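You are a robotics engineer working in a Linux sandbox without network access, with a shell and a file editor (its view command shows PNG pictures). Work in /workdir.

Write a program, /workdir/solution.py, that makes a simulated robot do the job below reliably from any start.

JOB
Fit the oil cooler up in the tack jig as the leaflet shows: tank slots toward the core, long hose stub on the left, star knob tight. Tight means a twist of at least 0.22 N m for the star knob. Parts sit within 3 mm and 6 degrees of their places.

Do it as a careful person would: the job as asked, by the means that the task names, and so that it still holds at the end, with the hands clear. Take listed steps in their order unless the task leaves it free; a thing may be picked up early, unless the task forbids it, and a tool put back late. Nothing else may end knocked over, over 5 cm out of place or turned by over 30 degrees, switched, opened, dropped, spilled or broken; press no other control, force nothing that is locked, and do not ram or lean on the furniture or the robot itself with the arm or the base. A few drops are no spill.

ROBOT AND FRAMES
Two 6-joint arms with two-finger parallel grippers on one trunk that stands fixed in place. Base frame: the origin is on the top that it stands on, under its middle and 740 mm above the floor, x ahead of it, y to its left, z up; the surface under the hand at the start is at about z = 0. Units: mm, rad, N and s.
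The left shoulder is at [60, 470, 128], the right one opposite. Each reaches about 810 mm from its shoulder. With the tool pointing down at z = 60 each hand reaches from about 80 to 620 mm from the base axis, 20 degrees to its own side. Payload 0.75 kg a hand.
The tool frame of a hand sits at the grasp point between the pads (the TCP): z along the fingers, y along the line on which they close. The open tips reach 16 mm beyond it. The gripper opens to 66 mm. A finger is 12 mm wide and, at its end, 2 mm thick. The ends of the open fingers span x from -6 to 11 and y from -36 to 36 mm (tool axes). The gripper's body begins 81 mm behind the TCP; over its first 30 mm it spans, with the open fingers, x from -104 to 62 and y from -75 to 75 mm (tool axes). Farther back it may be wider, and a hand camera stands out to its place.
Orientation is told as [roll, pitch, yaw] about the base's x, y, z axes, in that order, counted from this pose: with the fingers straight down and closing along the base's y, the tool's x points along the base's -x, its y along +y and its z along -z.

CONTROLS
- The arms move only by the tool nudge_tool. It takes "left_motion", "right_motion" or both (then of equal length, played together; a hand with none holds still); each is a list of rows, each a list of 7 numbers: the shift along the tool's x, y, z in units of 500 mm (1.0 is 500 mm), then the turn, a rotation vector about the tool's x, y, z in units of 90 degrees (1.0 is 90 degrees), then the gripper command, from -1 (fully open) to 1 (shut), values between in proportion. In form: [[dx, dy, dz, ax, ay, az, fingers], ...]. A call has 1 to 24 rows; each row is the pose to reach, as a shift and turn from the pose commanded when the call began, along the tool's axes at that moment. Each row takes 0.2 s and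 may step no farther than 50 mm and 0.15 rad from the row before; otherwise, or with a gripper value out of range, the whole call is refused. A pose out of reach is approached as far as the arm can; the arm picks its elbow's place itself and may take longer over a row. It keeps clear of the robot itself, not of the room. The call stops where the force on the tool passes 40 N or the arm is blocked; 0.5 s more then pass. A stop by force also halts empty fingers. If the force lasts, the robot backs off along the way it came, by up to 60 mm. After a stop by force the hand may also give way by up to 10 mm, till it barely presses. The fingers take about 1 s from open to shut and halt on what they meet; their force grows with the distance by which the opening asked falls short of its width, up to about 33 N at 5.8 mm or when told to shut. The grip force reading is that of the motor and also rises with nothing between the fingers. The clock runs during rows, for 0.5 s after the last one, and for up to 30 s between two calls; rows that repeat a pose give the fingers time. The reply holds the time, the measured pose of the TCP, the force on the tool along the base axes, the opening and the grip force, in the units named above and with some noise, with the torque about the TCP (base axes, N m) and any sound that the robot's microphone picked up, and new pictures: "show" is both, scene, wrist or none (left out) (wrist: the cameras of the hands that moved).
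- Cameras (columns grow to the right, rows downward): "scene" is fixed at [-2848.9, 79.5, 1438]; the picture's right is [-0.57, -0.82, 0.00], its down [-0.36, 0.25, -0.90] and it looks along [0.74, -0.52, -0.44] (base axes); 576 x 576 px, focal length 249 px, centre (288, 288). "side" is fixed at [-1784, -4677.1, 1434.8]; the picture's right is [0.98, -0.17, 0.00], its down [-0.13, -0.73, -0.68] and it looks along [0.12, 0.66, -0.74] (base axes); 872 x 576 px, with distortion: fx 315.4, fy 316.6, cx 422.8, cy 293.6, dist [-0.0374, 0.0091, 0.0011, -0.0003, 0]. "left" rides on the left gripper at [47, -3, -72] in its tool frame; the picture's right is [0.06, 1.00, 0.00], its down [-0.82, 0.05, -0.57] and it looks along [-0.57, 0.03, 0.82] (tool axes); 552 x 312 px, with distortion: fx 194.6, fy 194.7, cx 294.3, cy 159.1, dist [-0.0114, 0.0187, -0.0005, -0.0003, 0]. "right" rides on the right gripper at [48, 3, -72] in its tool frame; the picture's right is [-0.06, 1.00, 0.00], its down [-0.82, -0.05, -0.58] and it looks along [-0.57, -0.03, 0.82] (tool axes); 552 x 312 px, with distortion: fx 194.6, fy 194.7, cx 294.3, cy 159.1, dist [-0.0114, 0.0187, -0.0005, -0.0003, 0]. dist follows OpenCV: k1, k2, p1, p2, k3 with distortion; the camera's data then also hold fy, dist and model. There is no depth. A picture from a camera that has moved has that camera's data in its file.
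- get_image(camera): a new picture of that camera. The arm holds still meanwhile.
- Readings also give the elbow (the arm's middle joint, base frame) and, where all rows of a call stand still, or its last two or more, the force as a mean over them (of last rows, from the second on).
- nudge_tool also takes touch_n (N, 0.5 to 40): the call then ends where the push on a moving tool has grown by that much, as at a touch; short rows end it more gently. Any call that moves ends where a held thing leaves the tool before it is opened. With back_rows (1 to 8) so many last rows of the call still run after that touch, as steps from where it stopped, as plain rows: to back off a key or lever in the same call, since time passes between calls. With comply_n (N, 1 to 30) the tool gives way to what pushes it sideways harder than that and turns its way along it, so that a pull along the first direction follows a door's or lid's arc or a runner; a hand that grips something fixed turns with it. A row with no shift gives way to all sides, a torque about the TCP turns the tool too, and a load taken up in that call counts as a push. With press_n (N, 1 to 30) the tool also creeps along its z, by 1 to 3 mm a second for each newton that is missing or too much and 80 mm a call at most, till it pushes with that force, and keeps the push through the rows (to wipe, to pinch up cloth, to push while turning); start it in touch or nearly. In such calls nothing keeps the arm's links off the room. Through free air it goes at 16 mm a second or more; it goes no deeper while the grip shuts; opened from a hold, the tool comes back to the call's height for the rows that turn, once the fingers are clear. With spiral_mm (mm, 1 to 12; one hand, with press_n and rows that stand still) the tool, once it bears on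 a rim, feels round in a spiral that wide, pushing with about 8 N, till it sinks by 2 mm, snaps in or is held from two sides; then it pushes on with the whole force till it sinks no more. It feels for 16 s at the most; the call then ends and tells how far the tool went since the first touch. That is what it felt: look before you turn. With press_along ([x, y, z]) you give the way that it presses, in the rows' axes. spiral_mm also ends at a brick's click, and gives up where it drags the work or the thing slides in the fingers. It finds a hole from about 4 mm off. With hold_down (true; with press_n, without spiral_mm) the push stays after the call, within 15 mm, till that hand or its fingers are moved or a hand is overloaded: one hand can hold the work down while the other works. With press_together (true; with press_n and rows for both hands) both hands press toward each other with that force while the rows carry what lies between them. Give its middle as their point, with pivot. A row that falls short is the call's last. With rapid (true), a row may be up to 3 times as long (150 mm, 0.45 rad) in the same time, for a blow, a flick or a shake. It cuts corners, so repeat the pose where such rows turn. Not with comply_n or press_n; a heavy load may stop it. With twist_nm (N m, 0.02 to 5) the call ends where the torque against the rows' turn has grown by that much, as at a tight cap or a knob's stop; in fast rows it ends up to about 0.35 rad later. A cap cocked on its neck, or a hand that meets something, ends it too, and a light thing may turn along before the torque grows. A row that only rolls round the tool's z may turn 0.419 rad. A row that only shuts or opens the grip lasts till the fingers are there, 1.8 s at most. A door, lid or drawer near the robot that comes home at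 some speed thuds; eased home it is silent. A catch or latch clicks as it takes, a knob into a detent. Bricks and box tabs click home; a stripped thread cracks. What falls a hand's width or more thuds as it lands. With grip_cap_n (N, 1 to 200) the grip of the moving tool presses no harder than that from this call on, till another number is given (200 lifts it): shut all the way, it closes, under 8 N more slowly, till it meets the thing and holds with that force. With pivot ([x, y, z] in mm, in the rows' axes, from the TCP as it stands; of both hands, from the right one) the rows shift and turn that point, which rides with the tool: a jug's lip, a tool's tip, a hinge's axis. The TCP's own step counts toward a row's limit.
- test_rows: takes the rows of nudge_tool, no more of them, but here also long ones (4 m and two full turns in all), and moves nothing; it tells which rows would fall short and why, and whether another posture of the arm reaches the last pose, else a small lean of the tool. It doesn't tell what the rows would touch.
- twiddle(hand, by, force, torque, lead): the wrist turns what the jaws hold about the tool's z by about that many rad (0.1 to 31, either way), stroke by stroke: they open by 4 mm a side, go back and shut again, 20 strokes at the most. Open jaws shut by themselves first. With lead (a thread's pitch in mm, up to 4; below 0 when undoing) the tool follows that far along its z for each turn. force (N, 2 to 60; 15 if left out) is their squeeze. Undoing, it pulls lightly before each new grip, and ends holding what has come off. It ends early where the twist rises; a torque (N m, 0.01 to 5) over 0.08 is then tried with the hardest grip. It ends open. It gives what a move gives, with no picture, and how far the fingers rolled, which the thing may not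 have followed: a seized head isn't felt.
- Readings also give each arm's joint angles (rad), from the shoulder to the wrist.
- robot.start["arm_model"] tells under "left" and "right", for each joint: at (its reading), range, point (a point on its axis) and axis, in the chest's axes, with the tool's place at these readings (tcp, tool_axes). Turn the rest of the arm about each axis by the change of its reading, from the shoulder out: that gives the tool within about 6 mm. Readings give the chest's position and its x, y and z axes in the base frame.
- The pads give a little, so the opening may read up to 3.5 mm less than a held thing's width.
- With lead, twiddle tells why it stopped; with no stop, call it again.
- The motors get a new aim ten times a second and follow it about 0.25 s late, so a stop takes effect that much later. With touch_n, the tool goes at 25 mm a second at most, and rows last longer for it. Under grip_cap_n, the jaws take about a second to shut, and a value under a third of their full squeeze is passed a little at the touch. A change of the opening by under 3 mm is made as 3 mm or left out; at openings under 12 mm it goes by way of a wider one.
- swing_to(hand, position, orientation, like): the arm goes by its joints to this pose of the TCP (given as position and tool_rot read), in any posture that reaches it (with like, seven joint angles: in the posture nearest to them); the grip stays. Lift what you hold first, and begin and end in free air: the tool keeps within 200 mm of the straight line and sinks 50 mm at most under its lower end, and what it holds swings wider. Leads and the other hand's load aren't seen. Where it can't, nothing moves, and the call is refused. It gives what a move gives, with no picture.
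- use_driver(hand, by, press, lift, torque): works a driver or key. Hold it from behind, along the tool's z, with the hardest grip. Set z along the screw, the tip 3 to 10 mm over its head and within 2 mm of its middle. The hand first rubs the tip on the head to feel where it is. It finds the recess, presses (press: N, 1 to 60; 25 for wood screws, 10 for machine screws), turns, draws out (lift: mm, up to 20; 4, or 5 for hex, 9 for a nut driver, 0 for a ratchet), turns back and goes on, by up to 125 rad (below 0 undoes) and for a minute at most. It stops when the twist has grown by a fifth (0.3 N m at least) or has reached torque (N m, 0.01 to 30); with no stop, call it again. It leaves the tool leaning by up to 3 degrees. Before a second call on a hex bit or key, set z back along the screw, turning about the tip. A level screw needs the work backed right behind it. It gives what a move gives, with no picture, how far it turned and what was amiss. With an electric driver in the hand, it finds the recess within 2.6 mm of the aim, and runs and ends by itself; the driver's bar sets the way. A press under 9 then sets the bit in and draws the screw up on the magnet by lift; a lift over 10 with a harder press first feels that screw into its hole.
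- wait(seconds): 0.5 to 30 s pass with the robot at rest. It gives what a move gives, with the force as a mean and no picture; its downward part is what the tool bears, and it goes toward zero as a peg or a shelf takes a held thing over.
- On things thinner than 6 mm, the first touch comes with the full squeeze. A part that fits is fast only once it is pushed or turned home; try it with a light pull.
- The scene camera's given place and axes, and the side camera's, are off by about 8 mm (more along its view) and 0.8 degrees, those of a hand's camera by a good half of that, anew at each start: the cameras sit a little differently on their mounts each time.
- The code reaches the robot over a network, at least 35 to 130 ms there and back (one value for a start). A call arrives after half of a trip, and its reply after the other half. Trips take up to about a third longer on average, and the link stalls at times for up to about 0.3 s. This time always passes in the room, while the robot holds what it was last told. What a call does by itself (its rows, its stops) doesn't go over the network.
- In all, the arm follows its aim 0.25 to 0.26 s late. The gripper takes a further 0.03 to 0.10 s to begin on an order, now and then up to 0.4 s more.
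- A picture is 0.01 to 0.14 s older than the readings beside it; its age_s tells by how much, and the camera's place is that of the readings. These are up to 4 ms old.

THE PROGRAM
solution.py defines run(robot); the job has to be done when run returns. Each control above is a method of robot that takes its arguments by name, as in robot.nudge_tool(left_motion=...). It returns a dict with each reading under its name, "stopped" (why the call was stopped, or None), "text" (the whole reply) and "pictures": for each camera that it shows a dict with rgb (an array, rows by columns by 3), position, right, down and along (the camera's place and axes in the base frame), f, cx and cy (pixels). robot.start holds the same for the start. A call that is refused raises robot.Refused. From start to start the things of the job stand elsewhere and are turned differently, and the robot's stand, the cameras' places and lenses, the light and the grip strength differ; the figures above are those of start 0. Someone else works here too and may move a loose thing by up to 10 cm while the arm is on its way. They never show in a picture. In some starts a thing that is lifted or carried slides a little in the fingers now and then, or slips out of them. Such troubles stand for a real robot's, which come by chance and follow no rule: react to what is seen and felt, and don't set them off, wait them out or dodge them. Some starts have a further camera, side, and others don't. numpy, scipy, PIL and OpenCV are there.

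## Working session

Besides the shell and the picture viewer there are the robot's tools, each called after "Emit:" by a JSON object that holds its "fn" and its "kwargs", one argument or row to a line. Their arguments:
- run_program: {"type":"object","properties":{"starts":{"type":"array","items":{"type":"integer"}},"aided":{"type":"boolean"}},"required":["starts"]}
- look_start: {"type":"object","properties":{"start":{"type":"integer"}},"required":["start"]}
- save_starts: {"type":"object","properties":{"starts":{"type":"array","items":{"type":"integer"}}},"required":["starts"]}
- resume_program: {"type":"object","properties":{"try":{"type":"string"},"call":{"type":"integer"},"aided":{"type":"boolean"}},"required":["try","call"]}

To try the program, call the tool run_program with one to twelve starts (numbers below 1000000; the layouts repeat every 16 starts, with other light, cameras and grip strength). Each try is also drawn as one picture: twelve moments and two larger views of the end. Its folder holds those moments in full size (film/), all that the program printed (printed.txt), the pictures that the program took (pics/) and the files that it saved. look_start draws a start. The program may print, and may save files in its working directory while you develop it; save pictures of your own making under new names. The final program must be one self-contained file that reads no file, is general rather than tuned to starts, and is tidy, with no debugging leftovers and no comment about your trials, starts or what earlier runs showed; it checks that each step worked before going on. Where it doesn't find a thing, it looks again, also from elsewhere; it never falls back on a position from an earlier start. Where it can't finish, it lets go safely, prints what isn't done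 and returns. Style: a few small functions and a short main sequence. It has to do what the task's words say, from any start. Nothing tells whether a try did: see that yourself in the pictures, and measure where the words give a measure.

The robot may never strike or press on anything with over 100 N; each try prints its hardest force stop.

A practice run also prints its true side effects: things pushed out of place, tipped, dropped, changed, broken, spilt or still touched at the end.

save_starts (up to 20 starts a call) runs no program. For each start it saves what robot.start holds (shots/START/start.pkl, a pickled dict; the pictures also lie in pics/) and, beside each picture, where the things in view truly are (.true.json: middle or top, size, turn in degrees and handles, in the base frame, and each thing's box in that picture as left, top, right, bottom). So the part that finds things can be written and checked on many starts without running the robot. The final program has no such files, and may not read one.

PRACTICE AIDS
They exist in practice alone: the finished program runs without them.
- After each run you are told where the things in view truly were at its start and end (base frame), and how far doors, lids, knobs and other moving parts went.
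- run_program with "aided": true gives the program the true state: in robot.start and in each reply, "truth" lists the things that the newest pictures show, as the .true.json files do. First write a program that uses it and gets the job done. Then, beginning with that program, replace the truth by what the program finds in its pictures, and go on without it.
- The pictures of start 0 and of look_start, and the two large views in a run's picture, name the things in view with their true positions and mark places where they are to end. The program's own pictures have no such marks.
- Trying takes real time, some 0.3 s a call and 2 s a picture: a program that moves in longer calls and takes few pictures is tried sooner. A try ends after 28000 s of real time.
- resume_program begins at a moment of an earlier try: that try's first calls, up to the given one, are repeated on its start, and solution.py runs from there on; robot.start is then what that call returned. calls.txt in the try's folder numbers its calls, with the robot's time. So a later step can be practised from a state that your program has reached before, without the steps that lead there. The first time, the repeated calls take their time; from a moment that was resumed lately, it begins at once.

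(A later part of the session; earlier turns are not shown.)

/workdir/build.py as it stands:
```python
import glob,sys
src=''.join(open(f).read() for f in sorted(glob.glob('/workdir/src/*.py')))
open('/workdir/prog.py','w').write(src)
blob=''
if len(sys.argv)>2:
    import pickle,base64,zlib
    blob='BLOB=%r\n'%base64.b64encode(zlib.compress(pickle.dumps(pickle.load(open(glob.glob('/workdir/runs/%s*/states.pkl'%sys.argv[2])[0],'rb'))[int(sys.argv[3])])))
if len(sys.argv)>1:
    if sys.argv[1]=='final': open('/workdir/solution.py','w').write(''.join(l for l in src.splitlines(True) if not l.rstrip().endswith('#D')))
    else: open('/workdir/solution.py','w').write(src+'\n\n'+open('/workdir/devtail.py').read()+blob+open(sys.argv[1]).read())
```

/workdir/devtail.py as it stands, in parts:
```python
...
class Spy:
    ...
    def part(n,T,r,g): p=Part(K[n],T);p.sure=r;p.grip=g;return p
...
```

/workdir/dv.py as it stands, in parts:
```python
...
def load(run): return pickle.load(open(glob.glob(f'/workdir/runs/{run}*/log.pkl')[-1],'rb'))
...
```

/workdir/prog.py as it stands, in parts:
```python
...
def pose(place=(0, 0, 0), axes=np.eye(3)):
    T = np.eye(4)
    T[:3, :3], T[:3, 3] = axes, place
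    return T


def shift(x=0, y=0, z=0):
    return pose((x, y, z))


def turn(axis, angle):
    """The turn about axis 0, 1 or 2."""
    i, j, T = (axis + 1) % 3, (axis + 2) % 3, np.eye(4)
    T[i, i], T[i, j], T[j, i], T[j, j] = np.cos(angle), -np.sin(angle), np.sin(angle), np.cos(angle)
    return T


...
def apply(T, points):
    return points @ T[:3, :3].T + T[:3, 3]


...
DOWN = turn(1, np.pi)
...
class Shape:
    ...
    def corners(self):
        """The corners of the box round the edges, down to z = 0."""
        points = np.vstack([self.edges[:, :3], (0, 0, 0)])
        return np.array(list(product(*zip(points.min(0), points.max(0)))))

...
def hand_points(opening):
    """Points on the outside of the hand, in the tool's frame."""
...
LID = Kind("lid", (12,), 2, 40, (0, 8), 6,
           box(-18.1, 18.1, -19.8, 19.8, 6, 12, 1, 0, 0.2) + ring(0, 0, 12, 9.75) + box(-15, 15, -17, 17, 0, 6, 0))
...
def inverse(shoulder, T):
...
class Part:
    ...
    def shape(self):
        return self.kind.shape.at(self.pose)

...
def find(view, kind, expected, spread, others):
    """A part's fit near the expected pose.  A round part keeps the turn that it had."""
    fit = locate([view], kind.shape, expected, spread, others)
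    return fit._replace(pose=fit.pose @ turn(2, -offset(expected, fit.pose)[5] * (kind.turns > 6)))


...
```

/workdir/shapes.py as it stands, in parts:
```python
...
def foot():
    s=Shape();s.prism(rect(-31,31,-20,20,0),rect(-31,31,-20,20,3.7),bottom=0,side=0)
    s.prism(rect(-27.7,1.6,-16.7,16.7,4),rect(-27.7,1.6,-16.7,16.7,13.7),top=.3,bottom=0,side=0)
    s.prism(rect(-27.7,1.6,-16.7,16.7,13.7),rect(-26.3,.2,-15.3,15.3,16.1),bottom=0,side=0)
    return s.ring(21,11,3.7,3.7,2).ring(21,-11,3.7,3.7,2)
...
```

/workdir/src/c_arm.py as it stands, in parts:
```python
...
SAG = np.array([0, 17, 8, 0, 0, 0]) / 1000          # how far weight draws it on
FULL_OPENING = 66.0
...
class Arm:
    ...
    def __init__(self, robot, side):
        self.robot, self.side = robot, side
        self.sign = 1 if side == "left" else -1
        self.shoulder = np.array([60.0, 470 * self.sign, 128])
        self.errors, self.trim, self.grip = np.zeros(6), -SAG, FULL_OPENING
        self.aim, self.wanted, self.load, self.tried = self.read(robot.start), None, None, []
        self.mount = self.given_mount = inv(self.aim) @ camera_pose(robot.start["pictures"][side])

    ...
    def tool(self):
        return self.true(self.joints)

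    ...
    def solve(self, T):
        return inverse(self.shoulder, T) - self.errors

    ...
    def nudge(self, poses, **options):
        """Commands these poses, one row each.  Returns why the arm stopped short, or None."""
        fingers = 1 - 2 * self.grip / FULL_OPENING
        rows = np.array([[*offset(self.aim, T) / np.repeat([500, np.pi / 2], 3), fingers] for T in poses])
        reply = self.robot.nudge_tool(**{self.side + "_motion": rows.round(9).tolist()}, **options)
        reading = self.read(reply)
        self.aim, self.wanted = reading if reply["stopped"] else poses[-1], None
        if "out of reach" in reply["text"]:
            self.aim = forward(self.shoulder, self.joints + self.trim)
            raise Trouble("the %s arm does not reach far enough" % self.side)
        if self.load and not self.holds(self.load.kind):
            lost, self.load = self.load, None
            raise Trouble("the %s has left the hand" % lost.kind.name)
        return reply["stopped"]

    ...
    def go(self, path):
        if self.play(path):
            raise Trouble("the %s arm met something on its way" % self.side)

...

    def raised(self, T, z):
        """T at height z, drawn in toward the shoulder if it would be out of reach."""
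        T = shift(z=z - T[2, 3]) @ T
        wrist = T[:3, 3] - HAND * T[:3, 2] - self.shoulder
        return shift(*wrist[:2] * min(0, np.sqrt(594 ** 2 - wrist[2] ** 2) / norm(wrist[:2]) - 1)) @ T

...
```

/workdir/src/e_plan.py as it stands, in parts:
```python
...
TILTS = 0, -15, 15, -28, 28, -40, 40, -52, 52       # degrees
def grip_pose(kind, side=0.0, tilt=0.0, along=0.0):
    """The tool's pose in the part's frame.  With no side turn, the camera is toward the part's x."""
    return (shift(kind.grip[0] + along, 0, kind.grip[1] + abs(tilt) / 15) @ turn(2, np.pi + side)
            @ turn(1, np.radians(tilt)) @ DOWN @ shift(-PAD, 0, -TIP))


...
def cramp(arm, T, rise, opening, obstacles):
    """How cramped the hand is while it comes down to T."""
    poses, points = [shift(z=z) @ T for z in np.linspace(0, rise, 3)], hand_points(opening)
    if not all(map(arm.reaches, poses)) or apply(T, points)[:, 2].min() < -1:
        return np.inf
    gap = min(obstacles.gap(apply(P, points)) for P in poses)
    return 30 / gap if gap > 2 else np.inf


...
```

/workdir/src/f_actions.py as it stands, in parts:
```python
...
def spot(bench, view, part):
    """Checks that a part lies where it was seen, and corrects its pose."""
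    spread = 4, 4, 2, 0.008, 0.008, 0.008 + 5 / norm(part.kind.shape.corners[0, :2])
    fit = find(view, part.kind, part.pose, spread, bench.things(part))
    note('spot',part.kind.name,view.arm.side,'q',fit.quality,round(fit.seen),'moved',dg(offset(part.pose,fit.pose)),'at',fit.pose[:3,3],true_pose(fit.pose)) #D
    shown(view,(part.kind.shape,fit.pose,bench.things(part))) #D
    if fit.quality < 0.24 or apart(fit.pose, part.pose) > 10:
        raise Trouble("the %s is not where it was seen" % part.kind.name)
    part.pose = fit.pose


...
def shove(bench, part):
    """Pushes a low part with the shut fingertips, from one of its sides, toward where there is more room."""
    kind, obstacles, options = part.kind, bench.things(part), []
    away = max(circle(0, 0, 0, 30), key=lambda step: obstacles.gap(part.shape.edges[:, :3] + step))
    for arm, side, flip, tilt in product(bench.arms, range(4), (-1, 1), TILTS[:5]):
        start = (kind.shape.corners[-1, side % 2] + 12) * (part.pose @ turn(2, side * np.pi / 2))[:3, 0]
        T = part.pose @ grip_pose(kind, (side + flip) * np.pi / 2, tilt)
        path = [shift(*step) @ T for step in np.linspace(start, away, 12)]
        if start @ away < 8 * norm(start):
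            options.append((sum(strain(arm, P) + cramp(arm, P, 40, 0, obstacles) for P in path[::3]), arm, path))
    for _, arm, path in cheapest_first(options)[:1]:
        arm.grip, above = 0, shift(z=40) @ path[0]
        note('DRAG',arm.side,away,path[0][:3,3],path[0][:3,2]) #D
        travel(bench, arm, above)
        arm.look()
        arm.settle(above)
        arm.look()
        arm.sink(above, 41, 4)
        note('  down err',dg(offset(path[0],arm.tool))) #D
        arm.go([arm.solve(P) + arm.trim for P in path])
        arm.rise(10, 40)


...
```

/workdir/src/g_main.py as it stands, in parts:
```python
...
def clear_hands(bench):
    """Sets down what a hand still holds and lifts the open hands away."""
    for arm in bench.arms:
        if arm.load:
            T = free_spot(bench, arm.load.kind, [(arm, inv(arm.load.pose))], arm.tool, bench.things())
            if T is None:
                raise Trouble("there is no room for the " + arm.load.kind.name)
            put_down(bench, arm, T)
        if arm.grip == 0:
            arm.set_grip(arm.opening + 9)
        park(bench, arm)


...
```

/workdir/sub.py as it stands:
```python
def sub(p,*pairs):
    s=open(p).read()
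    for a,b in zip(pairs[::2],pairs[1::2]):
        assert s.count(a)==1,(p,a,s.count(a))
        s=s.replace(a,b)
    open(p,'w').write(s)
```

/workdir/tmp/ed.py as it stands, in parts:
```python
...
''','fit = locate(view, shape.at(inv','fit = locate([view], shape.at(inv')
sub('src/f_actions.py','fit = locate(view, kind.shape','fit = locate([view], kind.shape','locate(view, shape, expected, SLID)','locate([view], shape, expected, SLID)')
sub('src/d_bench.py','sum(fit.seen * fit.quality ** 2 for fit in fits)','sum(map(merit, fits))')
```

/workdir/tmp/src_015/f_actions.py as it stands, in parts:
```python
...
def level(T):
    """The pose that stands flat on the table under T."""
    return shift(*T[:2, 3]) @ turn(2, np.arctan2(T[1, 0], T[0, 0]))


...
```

```bash
cd /workdir && export OMP_NUM_THREADS=1 OPENBLAS_NUM_THREADS=1 && python3 build.py && cat > t29.py <<'E'
import pickle,numpy as np
from prog import *
np.set_printoptions(suppress=True,linewidth=200,precision=2)
out=pickle.load(open('runs/039_start25/body.pkl','rb'))
rows=[]
for side,T,r in out:
    sh=np.array([60.0,470*(1 if side=='left' else -1),128])
    P=apply(T,hand_points(66.0))
    low=P[P[:,2]<130]
    d=norm(low[:,:2]-sh[:2],axis=1).min() if len(low) else 999
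    dt=norm(P[:,:2],axis=1).min()
    bad='body' in r
    q=inverse(sh,T)
    if bad or d<135: rows.append((d,dt,bad,T[:3,3],np.degrees(np.arccos(-T[2,2])),q,r[-120:] if bad else ''))
for r in sorted(rows,key=lambda r:r[0]): print('%.0f %.0f'%r[:2],*r[2:4],'%.0f'%r[4],r[5],r[6][:90])
L=pickle.load(open('runs/038_start25/log.pkl','rb'))
for i in range(229,234):
    o=L[i][2];print(i,o.get('right_position'),o.get('right_tool_rot'),o.get('right_joint angles'))
E
python3 t29.py | tail -70
```

```text
103 202 False [ 57.9  213.25 120.  ] 44 [-1.43 -0.71  2.73 -0.49  0.41 -2.49] 
103 215 False [ 30.39 287.14  60.  ] 15 [-2.01 -0.42  2.61  0.32  0.98 -1.75] 
103 356 True [151.25 364.18  60.  ] 52 [-0.34  0.07  2.42 -0.36  1.5   2.87]  6: the arm would meet the robot's body; short by 41.0 mm and 0.0 rad; no clear posture re
104 221 True [  64.23 -284.96   40.  ] 44 [ 2.28 -0.09  2.64 -0.75  1.14 -0.58] osture reaches the last pose from here; it does with the tool turned by [-0.087, -0.209, -
104 328 True [193.25 418.08  60.  ] 52 [-0.97  0.05  2.46  0.42  1.48 -2.83]  6: the arm would meet the robot's body; short by 41.0 mm and 0.0 rad; no clear posture re
104 211 True [  51.45 -303.46   20.  ] 15 [ 1.84 -0.21  2.61 -0.22  0.94 -0.62]  6: the arm would meet the robot's body; short by 18.0 mm and 0.0 rad; another posture of 
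104 362 False [168. 374. 120.] 15 [-0.41 -0.83  2.61 -0.24  1.25 -1.99] 
105 212 False [104.86 242.27  20.  ] 44 [-1.97 -0.15  2.84  1.41  0.72 -2.47] 
106 290 False [ 150.71 -281.92   60.  ] 28 [ 0.71 -0.49  2.72  0.64  0.78  1.6 ] 
106 292 False [ 106.25 -356.31  120.  ] 0 [ 1.18 -0.79  2.57 -0.    1.36  0.22] 
107 208 True [  28.09 -331.11   20.  ] 44 [ 1.33  0.11  2.48  0.34  1.28 -2.89] : the arm would meet the robot's body; short by 26.0 mm and 2.234 rad; another posture of 
107 343 False [ 209.99 -395.47   20.  ] 28 [ 0.87 -0.09  2.56 -0.39  1.06  2.61] 
107 233 False [ 21.21 243.47  60.  ] 44 [-1.93 -0.63  2.94  1.19  0.23 -1.41] 
108 338 False [ 216.06 -297.08   60.  ] 52 [ 0.09 -0.17  2.73  1.16  1.03 -2.45] 
108 206 True [  85.86 -316.05   40.  ] 52 [ 2.09  0.1   2.5  -0.53  1.36  2.81]  posture reaches the last pose from here; it does with the tool turned by [-0.14, 0.07, -0
108 175 True [  48.32 -345.36   40.  ] 44 [ 1.74  0.07  2.42 -0.05  1.42 -0.04] osture reaches the last pose from here; it does with the tool turned by [-0.035, 0.192, -0
109 270 False [163.19 333.92 120.  ] 44 [-1.84 -0.64  2.7   0.77  1.36 -2.06] 
109 208 False [132.02 312.62  40.  ] 52 [-1.87  0.08  2.53  0.64  1.31 -2.75] 
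109 340 False [ 199.75 -400.72  120.  ] 0 [ 0.46 -0.64  2.5   0.    1.29 -1.29] 
110 244 False [176.11 249.51  20.  ] 15 [-1.03 -0.21  2.61 -0.14  0.49 -2.77] 
110 276 True [ 174.87 -382.1    20.  ] 44 [ 1.    0.15  2.42 -0.26  1.31 -0.2 ] 5: the arm would meet the robot's body; short by 10.0 mm and 0.07 rad; another posture of 
111 379 False [178.15 385.29 120.  ] 44 [-0.29 -0.13  2.3  -0.24  1.7  -0.28] 
112 226 False [  61.87 -320.46  120.  ] 28 [ 1.22 -0.35  2.39  0.25  1.53  0.49] 
112 164 False [ 42.54 188.5   60.  ] 44 [-1.89 -0.33  2.76  1.51  0.38  1.21] 
112 404 False [183.77 411.83 120.  ] 60 [-0.25  0.08  2.23 -0.14  1.87 -0.12] 
112 212 False [ 154.89 -303.32   60.  ] 52 [ 1.83 -0.04  2.58 -0.77  1.29 -0.53] 
112 247 False [212.33 287.9   40.  ] 44 [-1.48 -0.2   2.75  1.18  0.82 -2.32] 
113 220 False [ 111.06 -307.02   20.  ] 28 [ 1.66 -0.07  2.54 -0.38  1.07  2.63] 
113 277 False [ 106.5  -327.23   40.  ] 52 [ 0.74  0.16  2.41  0.38  1.43 -2.88] 
114 226 False [176.56 312.24  20.  ] 52 [-1.71  0.12  2.61  0.86  1.15 -2.75] 
114 286 False [ 134.47 -350.71  120.  ] 15 [ 1.17 -0.51  2.44 -0.11  1.45  2.74] 
114 182 True [ 25.1 335.   40. ] 52 [-2.01  0.21  2.32  0.13  1.51  0.09] r posture reaches the last pose from here; it does with the tool turned by [0.087, 0.14, 0
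115 221 False [  31.86 -294.24   40.  ] 44 [ 2.35  0.01  2.51 -0.58  1.25  2.67] 
116 345 True [ 168.52 -370.85   40.  ] 44 [0.48 0.1  2.38 0.19 1.41 0.17]  6: the arm would meet the robot's body; short by 52.0 mm and 0.0 rad; another posture of 
117 195 False [ 148.98 -338.75  120.  ] 52 [ 1.61 -0.12  2.38 -0.49  1.67 -0.48] 
117 311 False [ 115.22 -339.88  120.  ] 15 [ 0.97 -0.92  2.64  0.15  1.2   2.54] 
117 226 False [ 169.51 -251.17   60.  ] 44 [ 1.66 -0.32  2.76 -1.17  0.78  2.1 ] 
118 301 False [ 197.65 -374.8    60.  ] 44 [ 1.18 -0.04  2.47 -0.49  1.37  2.68] 
119 280 False [201.06 293.09  20.  ] 0 [-0.9  -0.15  2.51 -0.    0.78  2.87] 
119 349 False [206.57 376.49  60.  ] 15 [-0.34 -0.33  2.53 -0.22  1.11  2.38] 
119 296 False [ 217.04 -327.33   40.  ] 15 [ 0.96 -0.33  2.63 -0.34  0.76  1.35] 
120 306 False [131.24 308.45 120.  ] 44 [-0.42 -0.35  2.51 -0.64  1.47  2.35] 
120 230 False [ 121.27 -281.27   20.  ] 15 [ 0.99 -0.22  2.62  0.37  0.8  -1.92] 
121 286 False [ 170.01 -255.74   40.  ] 52 [ 0.39 -0.03  2.69  1.19  1.01  0.57] 
121 182 False [ 29.   315.96  40.  ] 44 [-1.42  0.1   2.37 -0.28  1.4  -0.25] 
122 260 False [156.7  301.12  20.  ] 0 [-1.05 -0.25  2.61  0.    0.78 -0.8 ] 
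123 229 False [ 34.66 302.4  120.  ] 15 [-2.02 -0.56  2.47  0.26  1.3   1.23] 
123 214 False [ 95.43 303.26  40.  ] 15 [-1.3  -0.2   2.51 -0.06  1.09 -0.16] 
124 194 False [105.14 309.65  60.  ] 52 [-1.89  0.08  2.41  0.49  1.46 -2.77] 
124 209 False [ 122.41 -311.32   60.  ] 44 [ 1.74 -0.02  2.44 -0.47  1.38  2.7 ] 
125 208 False [ 41.01 293.89  40.  ] 44 [-2.24  0.05  2.46  0.51  1.29 -2.71] 
125 242 False [ 151.   -286.86   20.  ] 0 [ 1.11 -0.22  2.58  0.    0.78 -1.79] 
127 232 False [  80.59 -308.77   20.  ] 52 [ 1.    0.26  2.35  0.36  1.39 -2.91] 
127 197 False [  96.03 -262.04   40.  ] 15 [ 1.65 -0.27  2.57 -0.35  0.86  1.75] 
127 287 False [210.58 333.21  40.  ] 28 [-1.19 -0.17  2.55  0.55  1.01 -2.27] 
128 400 False [ 203.4  -383.22   60.  ] 52 [0.04 0.12 2.35 0.42 1.5  0.33] 
128 295 False [207.99 307.24  20.  ] 15 [-0.66 -0.27  2.67 -0.34  0.59  1.09] 
129 279 False [165.26 304.1   20.  ] 15 [-0.8  -0.13  2.52 -0.25  0.93 -0.71] 
130 358 False [184.04 365.01  40.  ] 52 [-0.42  0.24  2.27 -0.23  1.52 -0.17] 
131 204 False [155.06 316.96 120.  ] 44 [-1.67 -0.26  2.44  0.59  1.51  0.72] 
132 231 False [ 74.11 290.02 120.  ] 15 [-1.2  -0.54  2.46 -0.27  1.26  1.77] 
133 342 False [193.98 294.87  20.  ] 44 [-0.27  0.04  2.6  -0.9   1.01  2.56] 
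133 237 False [ 186.77 -308.74  120.  ] 52 [ 1.73 -0.37  2.61 -0.88  1.36 -0.88] 
133 182 False [  73.73 -298.57  120.  ] 44 [ 1.97 -0.14  2.31 -0.41  1.63  2.65] 
134 186 False [ 120.03 -261.43   60.  ] 44 [ 1.93 -0.1   2.54 -0.78  1.17 -0.71] 
229 None None None
230 [156.5, -306.7, 57.8] [-0.01, 0.721, -2.969] [1.805, -0.398, 0.0, 2.793, -0.892, 1.012, -0.918]
231 [157.5, -311.0, 52.3] [0.019, 0.721, -2.939] [1.803, -0.382, 0.0, 2.808, -0.902, 1.0, -0.915]
232 [157.5, -311.8, 53.0] [0.026, 0.721, -2.93] [1.805, -0.389, 0.0, 2.808, -0.897, 1.005, -0.927]
233 [158.3, -313.5, 55.1] [0.035, 0.721, -2.925] [1.805, -0.401, 0.0, 2.808, -0.888, 1.018, -0.944]
```

```bash
cd /workdir && export OMP_NUM_THREADS=1 OPENBLAS_NUM_THREADS=1 && cat > t29b.py <<'E'
import pickle,numpy as np
from prog import *
np.set_printoptions(suppress=True,linewidth=200,precision=2)
L=pickle.load(open('runs/038_start25/log.pkl','rb'))
sh=np.array([60,-470,128.])
for i in range(230,234):
    o=L[i][2];T=pose(o['right_position'],Rotation.from_euler('xyz',o['right_tool_rot']).as_matrix())@DOWN
    P=apply(T,hand_points(57.0));low=P[P[:,2]<130];k=norm(low[:,:2]-sh[:2],axis=1).argmin()
    print(i,norm(low[k,:2]-sh[:2]),low[k],apply(inv(T),low[k]),T[:3,2],T[:3,0],o['right_grip_width'])
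out=pickle.load(open('runs/039_start25/body.pkl','rb'))
for side,T,r in out:
    if 'body' not in r: continue
    sh=np.array([60.0,470*(1 if side=='left' else -1),128])
    P=apply(T,hand_points(66.0));low=P[P[:,2]<130];k=norm(low[:,:2]-sh[:2],axis=1).argmin()
    print('%.0f'%norm(low[k,:2]-sh[:2]),low[k],apply(inv(T),low[k]),r[r.find('short by'):][:30])
E
python3 t29b.py
```

```text
230 72.14414035680338 [  71.6  -398.79  122.49] [ -32.   75. -115.] [ 0.65  0.12 -0.75] [0.74 0.13 0.66] 54.0
231 68.6956157417942 [  73.33 -402.61  118.61] [ -32.   75. -115.] [ 0.65  0.11 -0.75] [0.74 0.15 0.66] 54.0
232 67.95129611786379 [  73.66 -403.44  119.69] [ -32.   75. -115.] [ 0.65  0.11 -0.75] [0.73 0.16 0.66] 54.0
233 66.92605228305696 [  74.28 -404.62  122.28] [ -32.   75. -115.] [ 0.65  0.11 -0.75] [0.73 0.16 0.66] 54.0
67 [ 108.13 -423.01   88.02] [  62.  -20. -110.] short by 27.0 mm and 0.0 rad; 
16 [  51.17 -456.15  125.27] [ -8.4  -42.25  -1.5 ] short by 60.0 mm and 0.0 rad; 
33 [  91.84 -463.    128.77] [-17.4  53.5 -29. ] short by 4.0 mm and 0.087 rad;
54 [ 69.21 416.77 129.83] [12.6  42.25 -1.5 ] short by 10.0 mm and 0.0 rad; 
45 [  58.   -424.57  127.  ] [-10.2 -44.5  -7. ] short by 15.0 mm and 0.0 rad; 
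104 [  22.07 -373.18  106.52] [ 32.  75. -81.] short by 18.0 mm and 0.0 rad; 
72 [  33.32 -402.85  106.52] [  32.   75. -115.] short by 41.0 mm and 0.0 rad; 
53 [ 106.93 -445.93  127.23] [ -8.4 -53.5 -29. ] short by 53.0 mm and 0.0 rad; 
102 [ 160.51 -454.34  100.5 ] [-32.  75. -81.] short by 48.0 mm and 0.0 rad; 
98 [  19.68 -380.81  128.05] [  7.38 -75.   -81.  ] short by 9.0 mm and 0.0 rad; n
79 [ 66.77 391.29 106.52] [ 32. -75. -81.] short by 44.0 mm and 0.0 rad; 
28 [  87.26 -465.88  115.69] [  7.38 -75.   -81.  ] short by 17.0 mm and 0.192 rad
42 [  91.35 -441.63  101.17] [ 21. -58. -40.] short by 9.0 mm and 0.052 rad;
25 [  54.04 -445.72  127.75] [-104.   -20.  -111.2] short by 25.0 mm and 0.0 rad; 
68 [  86.08 -407.48  126.82] [ 12.31  75.   -81.  ] short by 39.0 mm and 0.0 rad; 
1 [ 60.24 470.52  95.  ] [-25.   58.  -72.8] short by 31.0 mm and 0.209 rad
100 [ 122.78 -391.74   78.19] [-21. -58. -40.] short by 60.0 mm and 0.0 rad; 
28 [  80.9  -450.92  115.46] [  9.  -35.5  15. ] short by 54.0 mm and 0.0 rad; 
78 [ 137.18 -455.76  106.54] [-32.  75. -81.] short by 18.0 mm and 0.175 rad
51 [  84.71 -424.85  128.08] [-21. -58. -40.] short by 29.0 mm and 0.0 rad; 
32 [ 91.36 466.8  100.5 ] [ -32.   75. -115.] short by 53.0 mm and 0.0 rad; 
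41 [ 60.39 429.01 127.33] [  22.15   75.   -115.  ] short by 47.0 mm and 0.0 rad; 
26 [  75.59 -448.65  128.37] [  4.8 -44.5  -7. ] short by 19.0 mm and 0.07 rad;
39 [  97.59 -478.53  128.22] [-83.43 -28.   -92.  ] short by 42.0 mm and 0.0 rad; 
91 [ 149.67 -453.1   121.  ] [-32.  75. -81.] short by 24.0 mm and 0.0 rad; 
90 [  22.7  -388.56   55.46] [ 9.  35.5 15. ] short by 43.0 mm and 0.0 rad; 
54 [  41.28 -418.86  129.96] [ 32.  75. -81.] short by 37.0 mm and 0.0 rad; 
60 [  80.54 -413.31  128.65] [ 32.   -75.   -92.33] short by 60.0 mm and 0.0 rad; 
57 [ 69.9  414.13 128.13] [ -2.46 -75.   -92.33] short by 46.0 mm and 0.0 rad; 
108 [  47.1  -363.04   81.17] [-21. -58. -40.] short by 11.0 mm and 0.0 rad; 
101 [  87.44 -372.73   35.46] [  9. -33.  15.] short by 60.0 mm and 0.0 rad; 
107 [  46.32 -364.07   11.29] [-3.  35.5 15. ] short by 26.0 mm and 2.234 rad
100 [ 115.34 -387.18  121.  ] [-32.   -63.46 -81.  ] short by 10.0 mm and 0.0 rad; 
40 [  66.53 -431.03  100.5 ] [  32.   75. -115.] short by 45.0 mm and 0.0 rad; 
47 [103.83 452.04 100.5 ] [  32.  -75. -115.] short by 39.0 mm and 0.0 rad; 
56 [  58.9  -413.62  106.52] [ -32.  -75. -115.] short by 47.0 mm and 0.0 rad; 
8 [  63.7  -462.49  118.68] [ 24.  -58.  -64.6] short by 12.0 mm and 0.052 rad
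52 [  83.79 -423.71  124.6 ] [  8.   58.  -64.6] short by 47.0 mm and 0.0 rad; 
79 [ 92.07 397.97 106.52] [ -32.   75. -115.] short by 28.0 mm and 0.0 rad; 
42 [ 86.13 437.16 122.  ] [ 62. -20. -62.] short by 48.0 mm and 0.0 rad; 
49 [  57.54 -421.31  120.29] [ 9.  35.5 15. ] short by 5.0 mm and 0.0 rad; n
41 [ 33.26 439.   129.4 ] [-10.2  33.   -7. ] short by 21.0 mm and 0.0 rad; 
91 [135.87 418.99 126.52] [ 32.  75. -81.] short by 27.0 mm and 0.0 rad; 
81 [  85.72 -393.53   94.79] [-104.  -28. -140.] short by 29.0 mm and 0.0 rad; 
101 [ 155.53 -436.9    83.91] [  27.08   75.   -115.  ] short by 24.0 mm and 0.0 rad; 
48 [ 99.44 443.22 122.  ] [ 62. -20. -62.] short by 46.0 mm and 0.0 rad; 
1 [  59.65 -469.62  114.19] [ -93.71   28.   -111.2 ] short by 3.0 mm and 0.541 rad;
53 [  89.49 -425.69  127.94] [ 18.6  53.5 -29. ] short by 51.0 mm and 0.0 rad; 
90 [ 63.87 380.05 126.54] [-32.  75. -81.] short by 57.0 mm and 0.0 rad; 
24 [ 74.15 450.92 128.02] [  62.   20. -110.] short by 24.0 mm and 0.0 rad; 
43 [  96.87 -448.27  120.5 ] [  32.   75. -115.] short by 20.0 mm and 0.0 rad; 
100 [143.29 414.97  56.64] [-12.   -46.75 -12.5 ] short by 59.0 mm and 0.0 rad; 
82 [ 106.85 -402.7    57.86] [ 9. 33. 15.] short by 39.0 mm and 0.0 rad; 
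65 [  87.55 -411.46   89.46] [ -27.08   75.   -115.  ] short by 43.0 mm and 0.0 rad; 
104 [  35.56 -369.38  121.81] [ 22.15  75.   -92.33] short by 17.0 mm and 1.606 rad
103 [133.43 397.79  53.13] [ -3.  -35.5  15. ] short by 41.0 mm and 0.0 rad; 
108 [  20.12 -369.42   35.46] [ 9. 33. 15.] short by 59.0 mm and 0.0 rad; 
116 [ 158.96 -408.98   35.46] [  9.  -35.5  15. ] short by 52.0 mm and 0.0 rad; 
82 [132.36 432.01 115.08] [ 32.  75. -81.] short by 54.0 mm and 0.0 rad; 
18 [  59.03 -451.63  129.07] [ -2.55 -49.   -18.  ] short by 43.0 mm and 0.122 rad
76 [  46.39 -395.56   60.29] [ 9.  35.5 15. ] short by 41.0 mm and 0.0 rad; 
32 [  53.31 -438.91  128.19] [ 15.    46.75 -12.5 ] short by 20.0 mm and 0.0 rad; 
93 [ 78.88 378.77 100.  ] [-10.5 -58.  -40. ] short by 10.0 mm and 0.0 rad; 
49 [  88.2  -429.75  129.96] [ 32.  75. -81.] short by 48.0 mm and 0.0 rad; 
99 [ 120.45 -391.24   62.53] [-13.8 -49.  -18. ] short by 61.0 mm and 0.035 rad
90 [106.42 393.3   95.08] [-32.  75. -81.] short by 15.0 mm and 0.192 rad
45 [  19.11 -451.04  107.84] [ 9. 33. 15.] short by 19.0 mm and 0.0 rad; 
34 [  64.17 -435.98  129.41] [-13.8 -49.  -18. ] short by 12.0 mm and 0.105 rad
104 [148.78 416.13  72.35] [-10.2  44.5  -7. ] short by 41.0 mm and 0.0 rad; 
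77 [ 65.8  393.56 128.13] [  2.46 -75.   -92.33] short by 19.0 mm and 0.0 rad; 
51 [  96.31 -434.81   94.79] [-104.  -28. -140.] short by 42.0 mm and 0.0 rad; 
64 [ 94.12 415.86 128.21] [ 32.  75. -81.] short by 38.0 mm and 0.0 rad; 
75 [  33.33 -399.93   99.46] [ 27.08 -75.   -81.  ] short by 20.0 mm and 0.0 rad; 
55 [ 113.93 -459.49  103.36] [ 21. -58. -40.] short by 46.0 mm and 0.0 rad; 
40 [ 96.26 452.97 104.07] [-21. -58. -40.] short by 6.0 mm and 0.07 rad; 
96 [ 107.29 -386.76  126.52] [-32. -75. -81.] short by 32.0 mm and 0.0 rad; 
110 [ 136.73 -391.63   15.46] [ 9.  35.5 15. ] short by 10.0 mm and 0.07 rad;
19 [ 49.13 454.83 128.29] [ 16.2 -47.  -18. ] short by 31.0 mm and 0.349 rad
68 [  93.02 -410.66   80.5 ] [ -32.   75. -115.] short by 53.0 mm and 0.0 rad; 
100 [ 125.99 -395.33  104.07] [ 21. -58. -40.] short by 16.0 mm and 0.0 rad; 
34 [  45.73 -439.    120.5 ] [  32.  -75. -115.] short by 52.0 mm and 0.0 rad; 
64 [ 51.69 406.28  80.5 ] [  32.  -75. -115.] short by 49.0 mm and 0.0 rad; 
100 [ 140.7  -411.14   53.78] [ 18.6  53.5 -29. ] short by 17.0 mm and 0.157 rad
86 [139.84 438.3   66.91] [ -8.4  -42.25  -1.5 ] short by 42.0 mm and 0.0 rad; 
97 [ 157.32 -469.65  120.5 ] [-32.  75. -81.] short by 34.0 mm and 0.0 rad; 
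73 [ 116.73 -424.73   88.46] [-104.  -28. -140.] short by 28.0 mm and 0.0 rad; 
114 [  5.57 369.36  37.86] [  9.  -35.5  15. ] short by 55.0 mm and 0.0 rad; 
61 [ 93.14 418.5  129.96] [-32.  75. -81.] short by 49.0 mm and 0.0 rad; 
92 [ 118.9  -398.85  117.08] [-27.08 -75.   -81.  ] short by 30.0 mm and 0.0 rad; 
```

```bash
cd /workdir && export OMP_NUM_THREADS=1 OPENBLAS_NUM_THREADS=1 && ls runs/*/log.pkl | wc -l && cat > t29c.py <<'E'
import pickle,glob,numpy as np
from prog import *
np.set_printoptions(suppress=True,linewidth=200,precision=2)
for f in sorted(glob.glob('runs/02[5-9]*/log.pkl')+glob.glob('runs/03[0-8]*/log.pkl')):
    L=pickle.load(open(f,'rb'));best=(999,)
    for i,(n,k,o) in enumerate(L):
        for side,s in (('left',1),('right',-1)):
            if side+'_position' not in o or side+'_motion' not in k: continue
            sh=np.array([60,470*s,128.])
            T=pose(o[side+'_position'],Rotation.from_euler('xyz',o[side+'_tool_rot']).as_matrix())@DOWN
            P=apply(T,hand_points(round(o[side+'_grip_width'])));low=P[P[:,2]<130]
            if not len(low): continue
            d=norm(low[:,:2]-sh[:2],axis=1);j=d.argmin()
            if d[j]<best[0]: best=(round(d[j]),i,side,T[:3,3],low[j],'body' in o['text'])
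    if best[0]<130: print(f,best)
E
timeout 550 python3 t29c.py
```

```text
80
runs/029_start52/log.pkl (120, 120, 'left', array([215.9, 393.5,  76.1]), array([171.84, 425.23, 124.  ]), False)
runs/029_start53/log.pkl (114, 163, 'left', array([236.5, 492.1,  35.1]), array([174.44, 473.38, 126.13]), False)
runs/029_start56/log.pkl (102, 285, 'right', array([ 163.9, -341.7,   58.7]), array([ 117.27, -385.59,  121.85]), False)
runs/029_start57/log.pkl (88, 224, 'left', array([210.8, 472.3,  63.8]), array([148.1 , 473.7 , 125.08]), False)
runs/029_start58/log.pkl (91, 120, 'left', array([166.2, 454.3, 130.8]), array([141.94, 429.29, 126.22]), False)
runs/029_start59/log.pkl (82, 212, 'left', array([203.7, 451.5,  45. ]), array([142.16, 468.99, 108.21]), False)
runs/033_start100/log.pkl (121, 121, 'left', array([216. , 392.6,  75.5]), array([171.96, 424.65, 123.2 ]), False)
runs/033_start108/log.pkl (80, 210, 'left', array([178.4, 390.3,  45.4]), array([132.19, 435.93, 107.61]), False)
runs/035_start13/log.pkl (105, 108, 'left', array([228.7, 297.2,  91.6]), array([120.29, 384.22, 115.01]), False)
runs/035_start4/log.pkl (128, 129, 'left', array([212.6, 375.6,  73.7]), array([162.99, 394.53, 117.58]), False)
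runs/036_start24/log.pkl (95, 44, 'right', array([ 158.4, -333.5,   46.2]), array([  96.43, -382.01,  129.96]), False)
runs/036_start44/log.pkl (89, 267, 'left', array([113.4, 330.1,  87.4]), array([ 96.58, 389.03, 128.02]), False)
runs/037_start21/log.pkl (72, 246, 'left', array([111.4, 269.7,  50.6]), array([ 78.85, 400.22,  92.77]), False)
runs/037_start44/log.pkl (120, 265, 'right', array([  32.6, -279. ,   39. ]), array([  67.41, -350.7 ,  121.81]), False)
runs/038_start20/log.pkl (120, 121, 'left', array([216.2, 393.2,  74.1]), array([171.92, 425.42, 129.96]), False)
runs/038_start25/log.pkl (67, 246, 'right', array([ 158. , -313.2,   55.7]), array([  73.95, -404.59,  122.46]), True)
```

```bash
cd /workdir && cp -r src old/src_039 && python3 - <<'E'
from sub import sub
sub('src/c_arm.py',
'''        self.errors, self.trim, self.grip = np.zeros(6), -SAG, FULL_OPENING
''','''        self.errors, self.trim, self.grip, self.cornered = np.zeros(6), -SAG, FULL_OPENING, False
''',
'''        self.aim, self.wanted = reading if reply["stopped"] else poses[-1], None
''','''        self.aim, self.wanted = reading if reply["stopped"] else poses[-1], None
        self.cornered = "meet the robot's body" in reply["text"]
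''',
'''    def raised(self, T, z):
''','''    def back_off(self):
        """Moves the hand a little away from the arm's own foot."""
        away = (self.tool[:3, 3] - self.shoulder) * (1, 1, 0)
        self.go([self.solve(shift(*20 * away / norm(away)) @ self.tool) + self.trim] * 2)

    def raised(self, T, z):
''')
sub('src/e_plan.py',
'''    """How cramped the hand is while it comes down to T."""
    poses, points = [shift(z=z) @ T for z in np.linspace(0, rise, 3)], hand_points(opening)
    if not all(map(arm.reaches, poses)) or apply(T, points)[:, 2].min() < -1:
        return np.inf
    gap = min(obstacles.gap(apply(P, points)) for P in poses)
    return 30 / gap if gap > 2 else np.inf
''','''    """How cramped the hand is while it comes down to T, by the obstacles and by the arm's own foot."""
    poses, points = [shift(z=z) @ T for z in np.linspace(0, rise, 3)], apply(T, hand_points(opening))
    if not all(map(arm.reaches, poses)) or points[:, 2].min() < -1:
        return np.inf
    gap = min(obstacles.gap(points + (0, 0, z)) for z in np.linspace(0, rise, 3))
    inroad = 116 - norm(points[points[:, 2] < 130, :2] - arm.shoulder[:2], axis=1).min(initial=116)
    return 30 / gap + inroad / 2 if gap > 2 else np.inf
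''')
sub('src/g_main.py',
'''    for arm in bench.arms:
        if arm.load:
''','''    for arm in bench.arms:
        if arm.cornered:
            arm.back_off()
        if arm.load:
''')
sub('src/f_actions.py',
'''    spread = 4, 4, 2, 0.008, 0.008, 0.008 + 5 / norm(part.kind.shape.corners[0, :2])
''','''    spread = 4, 4, 0.6 if part.kind.righting else 2, 0.008, 0.008, 0.008 + 5 / norm(part.kind.shape.corners[0, :2])
''',
'''    """Pushes a low part with the shut fingertips, from one of its sides, toward where there is more room."""
''','''    """Pushes a low part toward more room with the shut fingertips: from one of its sides, or a lid from its hole."""
''',
'''    for arm, side, flip, tilt in product(bench.arms, range(4), (-1, 1), TILTS[:5]):
        start = (kind.shape.corners[-1, side % 2] + 12) * (part.pose @ turn(2, side * np.pi / 2))[:3, 0]
        T = part.pose @ grip_pose(kind, (side + flip) * np.pi / 2, tilt)
        path = [shift(*step) @ T for step in np.linspace(start, away, 12)]
        if start @ away < 8 * norm(start):
''','''    for arm, side, flip, tilt in product(bench.arms, range(4), (-1, 1), TILTS[:5]):
        reach = 0 if kind.name == LID.name else kind.shape.corners[-1, side % 2] + 12
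        start = reach * (level(part.pose) @ turn(2, side * np.pi / 2))[:3, 0]
        T = part.pose @ grip_pose(kind, (side + flip) * np.pi / 2, tilt, -kind.grip[0])
        path = [shift(*step) @ T for step in np.linspace(start, away, 12)]
        if start @ away <= 8 * reach:
''')
E
cat t27.py t28.py; grep -n "DRAG" runs/*/notes.txt | cut -c1-200 | head -20
```

```text
# collects the close views of recheck from aided logs, with the truth
from dv import *
import re,prog
prog.true_pose=lambda T:''
out=[]
for run in sys.argv[1:]:
    rp=Replay(run);b=Bench(rp);clear_hands(b);b.get_bearings([v for a in b.arms for v in b.survey(a,0)]);log=rp.log;seen=[]
    for l in open(glob.glob('runs/'+run+'/notes.txt')[0]):
        m=re.match(r'#(\d+)   place \[\s*(\S+)\s+(\S+?)\s*\] (\d)',l)
        if not m: continue
        n,place=int(m[1]),shift(float(m[2]),float(m[3]));idx=[i for i in range(n+1) if log[i][0]=='get_image'][-int(m[4]):];vs=[];ts=[]
        for i in idx:
            side=log[i][1]['camera'];arm=b.arms[side=='right'];arm.read(log[i-1][2]);p=log[i][2]['pictures'][side]
            arm.joints=(arm.joints+inverse(arm.shoulder,camera_pose(p)@inv(arm.given_mount)))/2;vs.append(View(arm,p));ts+=log[i][2].get('truth') or []
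        if not ts: continue
        t=min(ts,key=lambda t:norm(t['centre'][:2]-place[:2,3]))
        if norm(t['centre'][:2]-place[:2,3])<20 and seen.count(t['centre'])<3: seen.append(t['centre']);out.append((run,n,t,place,vs))
for o in out:
    for v in o[4]: v.arm.robot=None
pickle.dump(out,open('tmp/close.pkl','wb'));print([(o[2]['name'][-4:],o[2]['tilt']) for o in out])
from fd import *
import prog
prog.true_pose=lambda T:''
D=pickle.load(open('tmp/close.pkl','rb'))
for run,n,t,place,vs in D:
    if t['name'] not in KIND or not any(a in t['name'] for a in sys.argv[1].split(',')): continue
    s='%s %d %s %d:'%(run[-7:],n,t['name'][-4:],t['tilt'])
    for sp in eval(sys.argv[2]):
        prog.ANYHOW=sp;g=sorted(close_guesses(vs,KIND[t['name']],place),key=lambda g:-g[0])
        s+='  | '+' '.join('%d:%d l%d'%(np.degrees(f.righting),m,np.degrees(np.arccos(T[2,2]))) for m,f,T in g[:2])
    print(s,flush=True)
runs/024_start19/notes.txt:4:#39 DRAG left [50.  0.  0.] [353.16  58.4   26.39] [-0.26  0.   -0.97]
runs/024_start19/notes.txt:10:#85 DRAG left [50.  0.  0.] [353.53  57.79  26.39] [-0.26  0.   -0.97]
runs/024_start19/notes.txt:16:#131 DRAG left [50.  0.  0.] [354.79  58.17  26.39] [-0.26  0.   -0.97]
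runs/024_start19/notes.txt:22:#177 DRAG left [50.  0.  0.] [355.22  57.97  26.39] [-0.26  0.   -0.97]
runs/024_start19/notes.txt:28:#223 DRAG left [50.  0.  0.] [365.07  56.4   25.  ] [ 0.  0. -1.]
runs/026_start19/notes.txt:4:#39 DRAG left [45.  0.  0.] [353.37  58.28  26.39] [-0.26  0.   -0.97]
runs/026_start19/notes.txt:6:#43 DRAG left [45.  0.  0.] [353.37  58.28  26.39] [-0.26  0.   -0.97]
runs/026_start19/notes.txt:8:#48 DRAG left [45.  0.  0.] [353.37  58.28  26.39] [-0.26  0.   -0.97]
runs/026_start19/notes.txt:10:#53 DRAG left [45.  0.  0.] [353.37  58.28  26.39] [-0.26  0.   -0.97]
runs/026_start19/notes.txt:16:#96 DRAG left [45.  0.  0.] [352.63  57.81  26.39] [-0.26 -0.   -0.97]
runs/026_start19/notes.txt:18:#101 DRAG left [45.  0.  0.] [352.63  57.81  26.39] [-0.26 -0.   -0.97]
runs/026_start19/notes.txt:20:#106 DRAG left [45.  0.  0.] [352.63  57.81  26.39] [-0.26 -0.   -0.97]
runs/026_start19/notes.txt:22:#111 DRAG left [45.  0.  0.] [352.63  57.81  26.39] [-0.26 -0.   -0.97]
runs/026_start19/notes.txt:28:#154 DRAG left [45.  0.  0.] [353.37  58.71  26.39] [-0.26  0.   -0.97]
runs/026_start19/notes.txt:30:#158 DRAG left [45.  0.  0.] [353.37  58.71  26.39] [-0.26  0.   -0.97]
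runs/026_start19/notes.txt:32:#161 DRAG left [45.  0.  0.] [353.37  58.71  26.39] [-0.26  0.   -0.97]
runs/026_start19/notes.txt:34:#166 DRAG left [45.  0.  0.] [353.37  58.71  26.39] [-0.26  0.   -0.97]
runs/026_start19/notes.txt:40:#209 DRAG left [45.  0.  0.] [352.95  58.38  26.39] [-0.26 -0.   -0.97]
runs/026_start19/notes.txt:42:#213 DRAG left [45.  0.  0.] [352.95  58.38  26.39] [-0.26 -0.   -0.97]
runs/026_start19/notes.txt:44:#218 DRAG left [45.  0.  0.] [352.95  58.38  26.39] [-0.26 -0.   -0.97]
```

```bash
cd /workdir && export OMP_NUM_THREADS=1 OPENBLAS_NUM_THREADS=1 && python3 build.py && grep -l "DRAG" runs/*/notes.txt; sed -i "s/arm.read(log\[i-1\]\[2\])/arm.read(next(l[2] for l in log[i::-1] if side+'_position' in l[2]))/" t27.py && cat dv.py fd.py | head -60 && time python3 t27.py 038_start20 038_start30 038_start35 037_start21 037_start44 2>&1 | tail -5
```

```text
runs/024_start19/notes.txt
runs/026_start19/notes.txt
runs/027_start19/notes.txt
runs/028_start19/notes.txt
runs/037_start44/notes.txt
import sys;sys.path.insert(0,'/workdir')
from prog import *
import pickle,time,json,glob
from mont import mont
np.set_printoptions(suppress=True,linewidth=200,precision=2)
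class R:pass
def drawn(view,items,sc=2,box=None,mask=True):
    im=view.image.clip(0,255).astype(np.uint8)[...,::-1].copy()
    if mask: im[view.free==0]=im[view.free==0]//2+np.uint8([50,0,0])
    im=cv2.resize(im,None,fx=sc,fy=sc,interpolation=cv2.INTER_CUBIC)
    for k,it in enumerate(items):
        _,uv,_,_=view.visible(it[0],it[1],it[2] if len(it)>2 else Shape())
        for u in (uv+.5)*sc-.5: cv2.circle(im,(int(u[0]*16),int(u[1]*16)),12,[(0,255,0),(255,0,255),(255,255,0),(0,255,255)][k%4],-1,cv2.LINE_8,4)
    if box is not None: im=im[int(box[2]*sc):int(box[3]*sc),int(box[0]*sc):int(box[1]*sc)]
    return im
NAMES={'small core':'core','hold-down strap':'strap','foot plate':'foot plate','slotted tank':'tank','tank lid':'lid','long hose stub':'hose stub','short threaded boss':'boss','star knob':'star knob'}
def things(s):
    D={}
    for ss in (s%16,):
      for f in glob.glob(f'/workdir/shots/{ss}/pics/*.true.json'):
        for t in json.load(open(f))['things']: D[(t['name'],*t['centre'])]=t
    return list(D.values())
def truth(s):
    return [(NAMES[t['name']],shift(*t['centre'][:2])@turn(2,np.radians(t['yaw']+90*(t['name']=='hold-down strap')))) for t in things(s) if t['name'] in NAMES]
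def load(run): return pickle.load(open(glob.glob(f'/workdir/runs/{run}*/log.pkl')[-1],'rb'))
class Replay:
    def __init__(s,run): s.log=load(run);s.start=s.log[0][2];s.i=0;s.Refused=Exception
    def __getattr__(s,n):
        def f(**k):
            s.i+=1
            if s.i>=len(s.log) or s.log[s.i][0]!=n: raise EOFError(s.i)
            return s.log[s.i][2]
        return f
def logged_truth(log):
    D={}
    for n,k,o in log:
        t=o.get('truth') or []
        for t in (t['things'] if isinstance(t,dict) else t):
            if t['name'] in NAMES: D[(t['name'],*t['centre'])]=t
    return [(NAMES[t['name']],shift(*t['centre'][:2])@turn(2,np.radians(t['yaw']+90*(t['name']=='hold-down strap')))) for t in D.values()]
# the fallen-part data
from dv import *
def dataset(run):
    d=pickle.load(open(run+'/fallen.pkl','rb'));b=Bench.__new__(Bench);b.arms=[]
    for side,(e,m) in zip(('left','right'),d['arms']):
        a=Arm.__new__(Arm);a.side=side;a.sign=1 if side=='left' else -1;a.shoulder=np.array([60.,470*a.sign,128]);a.errors,a.mount=e,m;a.tried=[];a.load=None;a.trim=-SAG;b.arms.append(a)
    def un(x):
        v=View.__new__(View);v.__dict__.update(x);v.image=x['image'].astype(np.float32);v.arm=b.arms[x['side']=='right'];return v
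    b.jig,b.leaflet,b.loose,b.fitted=d['jig'],Shape(*d['leaflet']),[],[]
    J=shift(248,50) if b.jig[0,3]>225 else shift(198,100)
    for t,_ in d['close']: t['c']=apply(b.jig@inv(J),np.array([t['centre']]))[0]
    return b,[un(v) for v in d['survey']],[(t,[un(v) for v in vs]) for t,vs in d['close']]
RUNS=sorted(glob.glob('/workdir/runs/*/fallen.pkl'));RUNS=[r[:-11] for r in RUNS]
KIND={'small core':CORE,'hold-down strap':STRAP,'foot plate':FOOT,'slotted tank':TANK,'tank lid':LID,'long hose stub':STUB,'short threaded boss':BOSS,'star knob':KNOB}
def patch(v,c,items=(),sc=3,r=42):
    u=v.pixels(c[None])[0].round().astype(int);im=drawn(v,items,sc,None,False);im=cv2.copyMakeBorder(im,r*sc,r*sc,r*sc,r*sc,cv2.BORDER_CONSTANT)
    u=u.clip(0,(551,311));return im[u[1]*sc:(u[1]+2*r)*sc,u[0]*sc:(u[0]+2*r)*sc].copy()
if __name__=='__main__':
    rows=[];seen=set()
    for run in RUNS:
[(' lid', 29), (' lid', 29), ('boss', 90), ('boss', 0), ('knob', 180), ('knob', 60), ('knob', 0), (' lid', 163), (' lid', 163), (' lid', 163), ('boss', 91), ('boss', 0), ('trap', 0), ('knob', 60), ('knob', 0), ('late', 180), ('boss', 92), ('late', 0), ('stub', 96), (' lid', 180), (' lid', 0), ('stub', 96), ('late', 0), ('boss', 0), ('late', 0), ('stub', 0), ('late', 0), ('late', 0), (' lid', 180), ('knob', 180), ('late', 180), ('late', 0), ('boss', 90), ('stub', 96), ('stub', 0), ('late', 0), ('knob', 60), (' lid', 180), ('boss', 0), ('late', 180), ('knob', 0), (' lid', 180), ('late', 0), ('late', 0), (' lid', 180), ('late', 0), (' lid', 0), ('late', 0)]
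real	2m39.012s
user	2m30.497s
sys	0m9.279s
```

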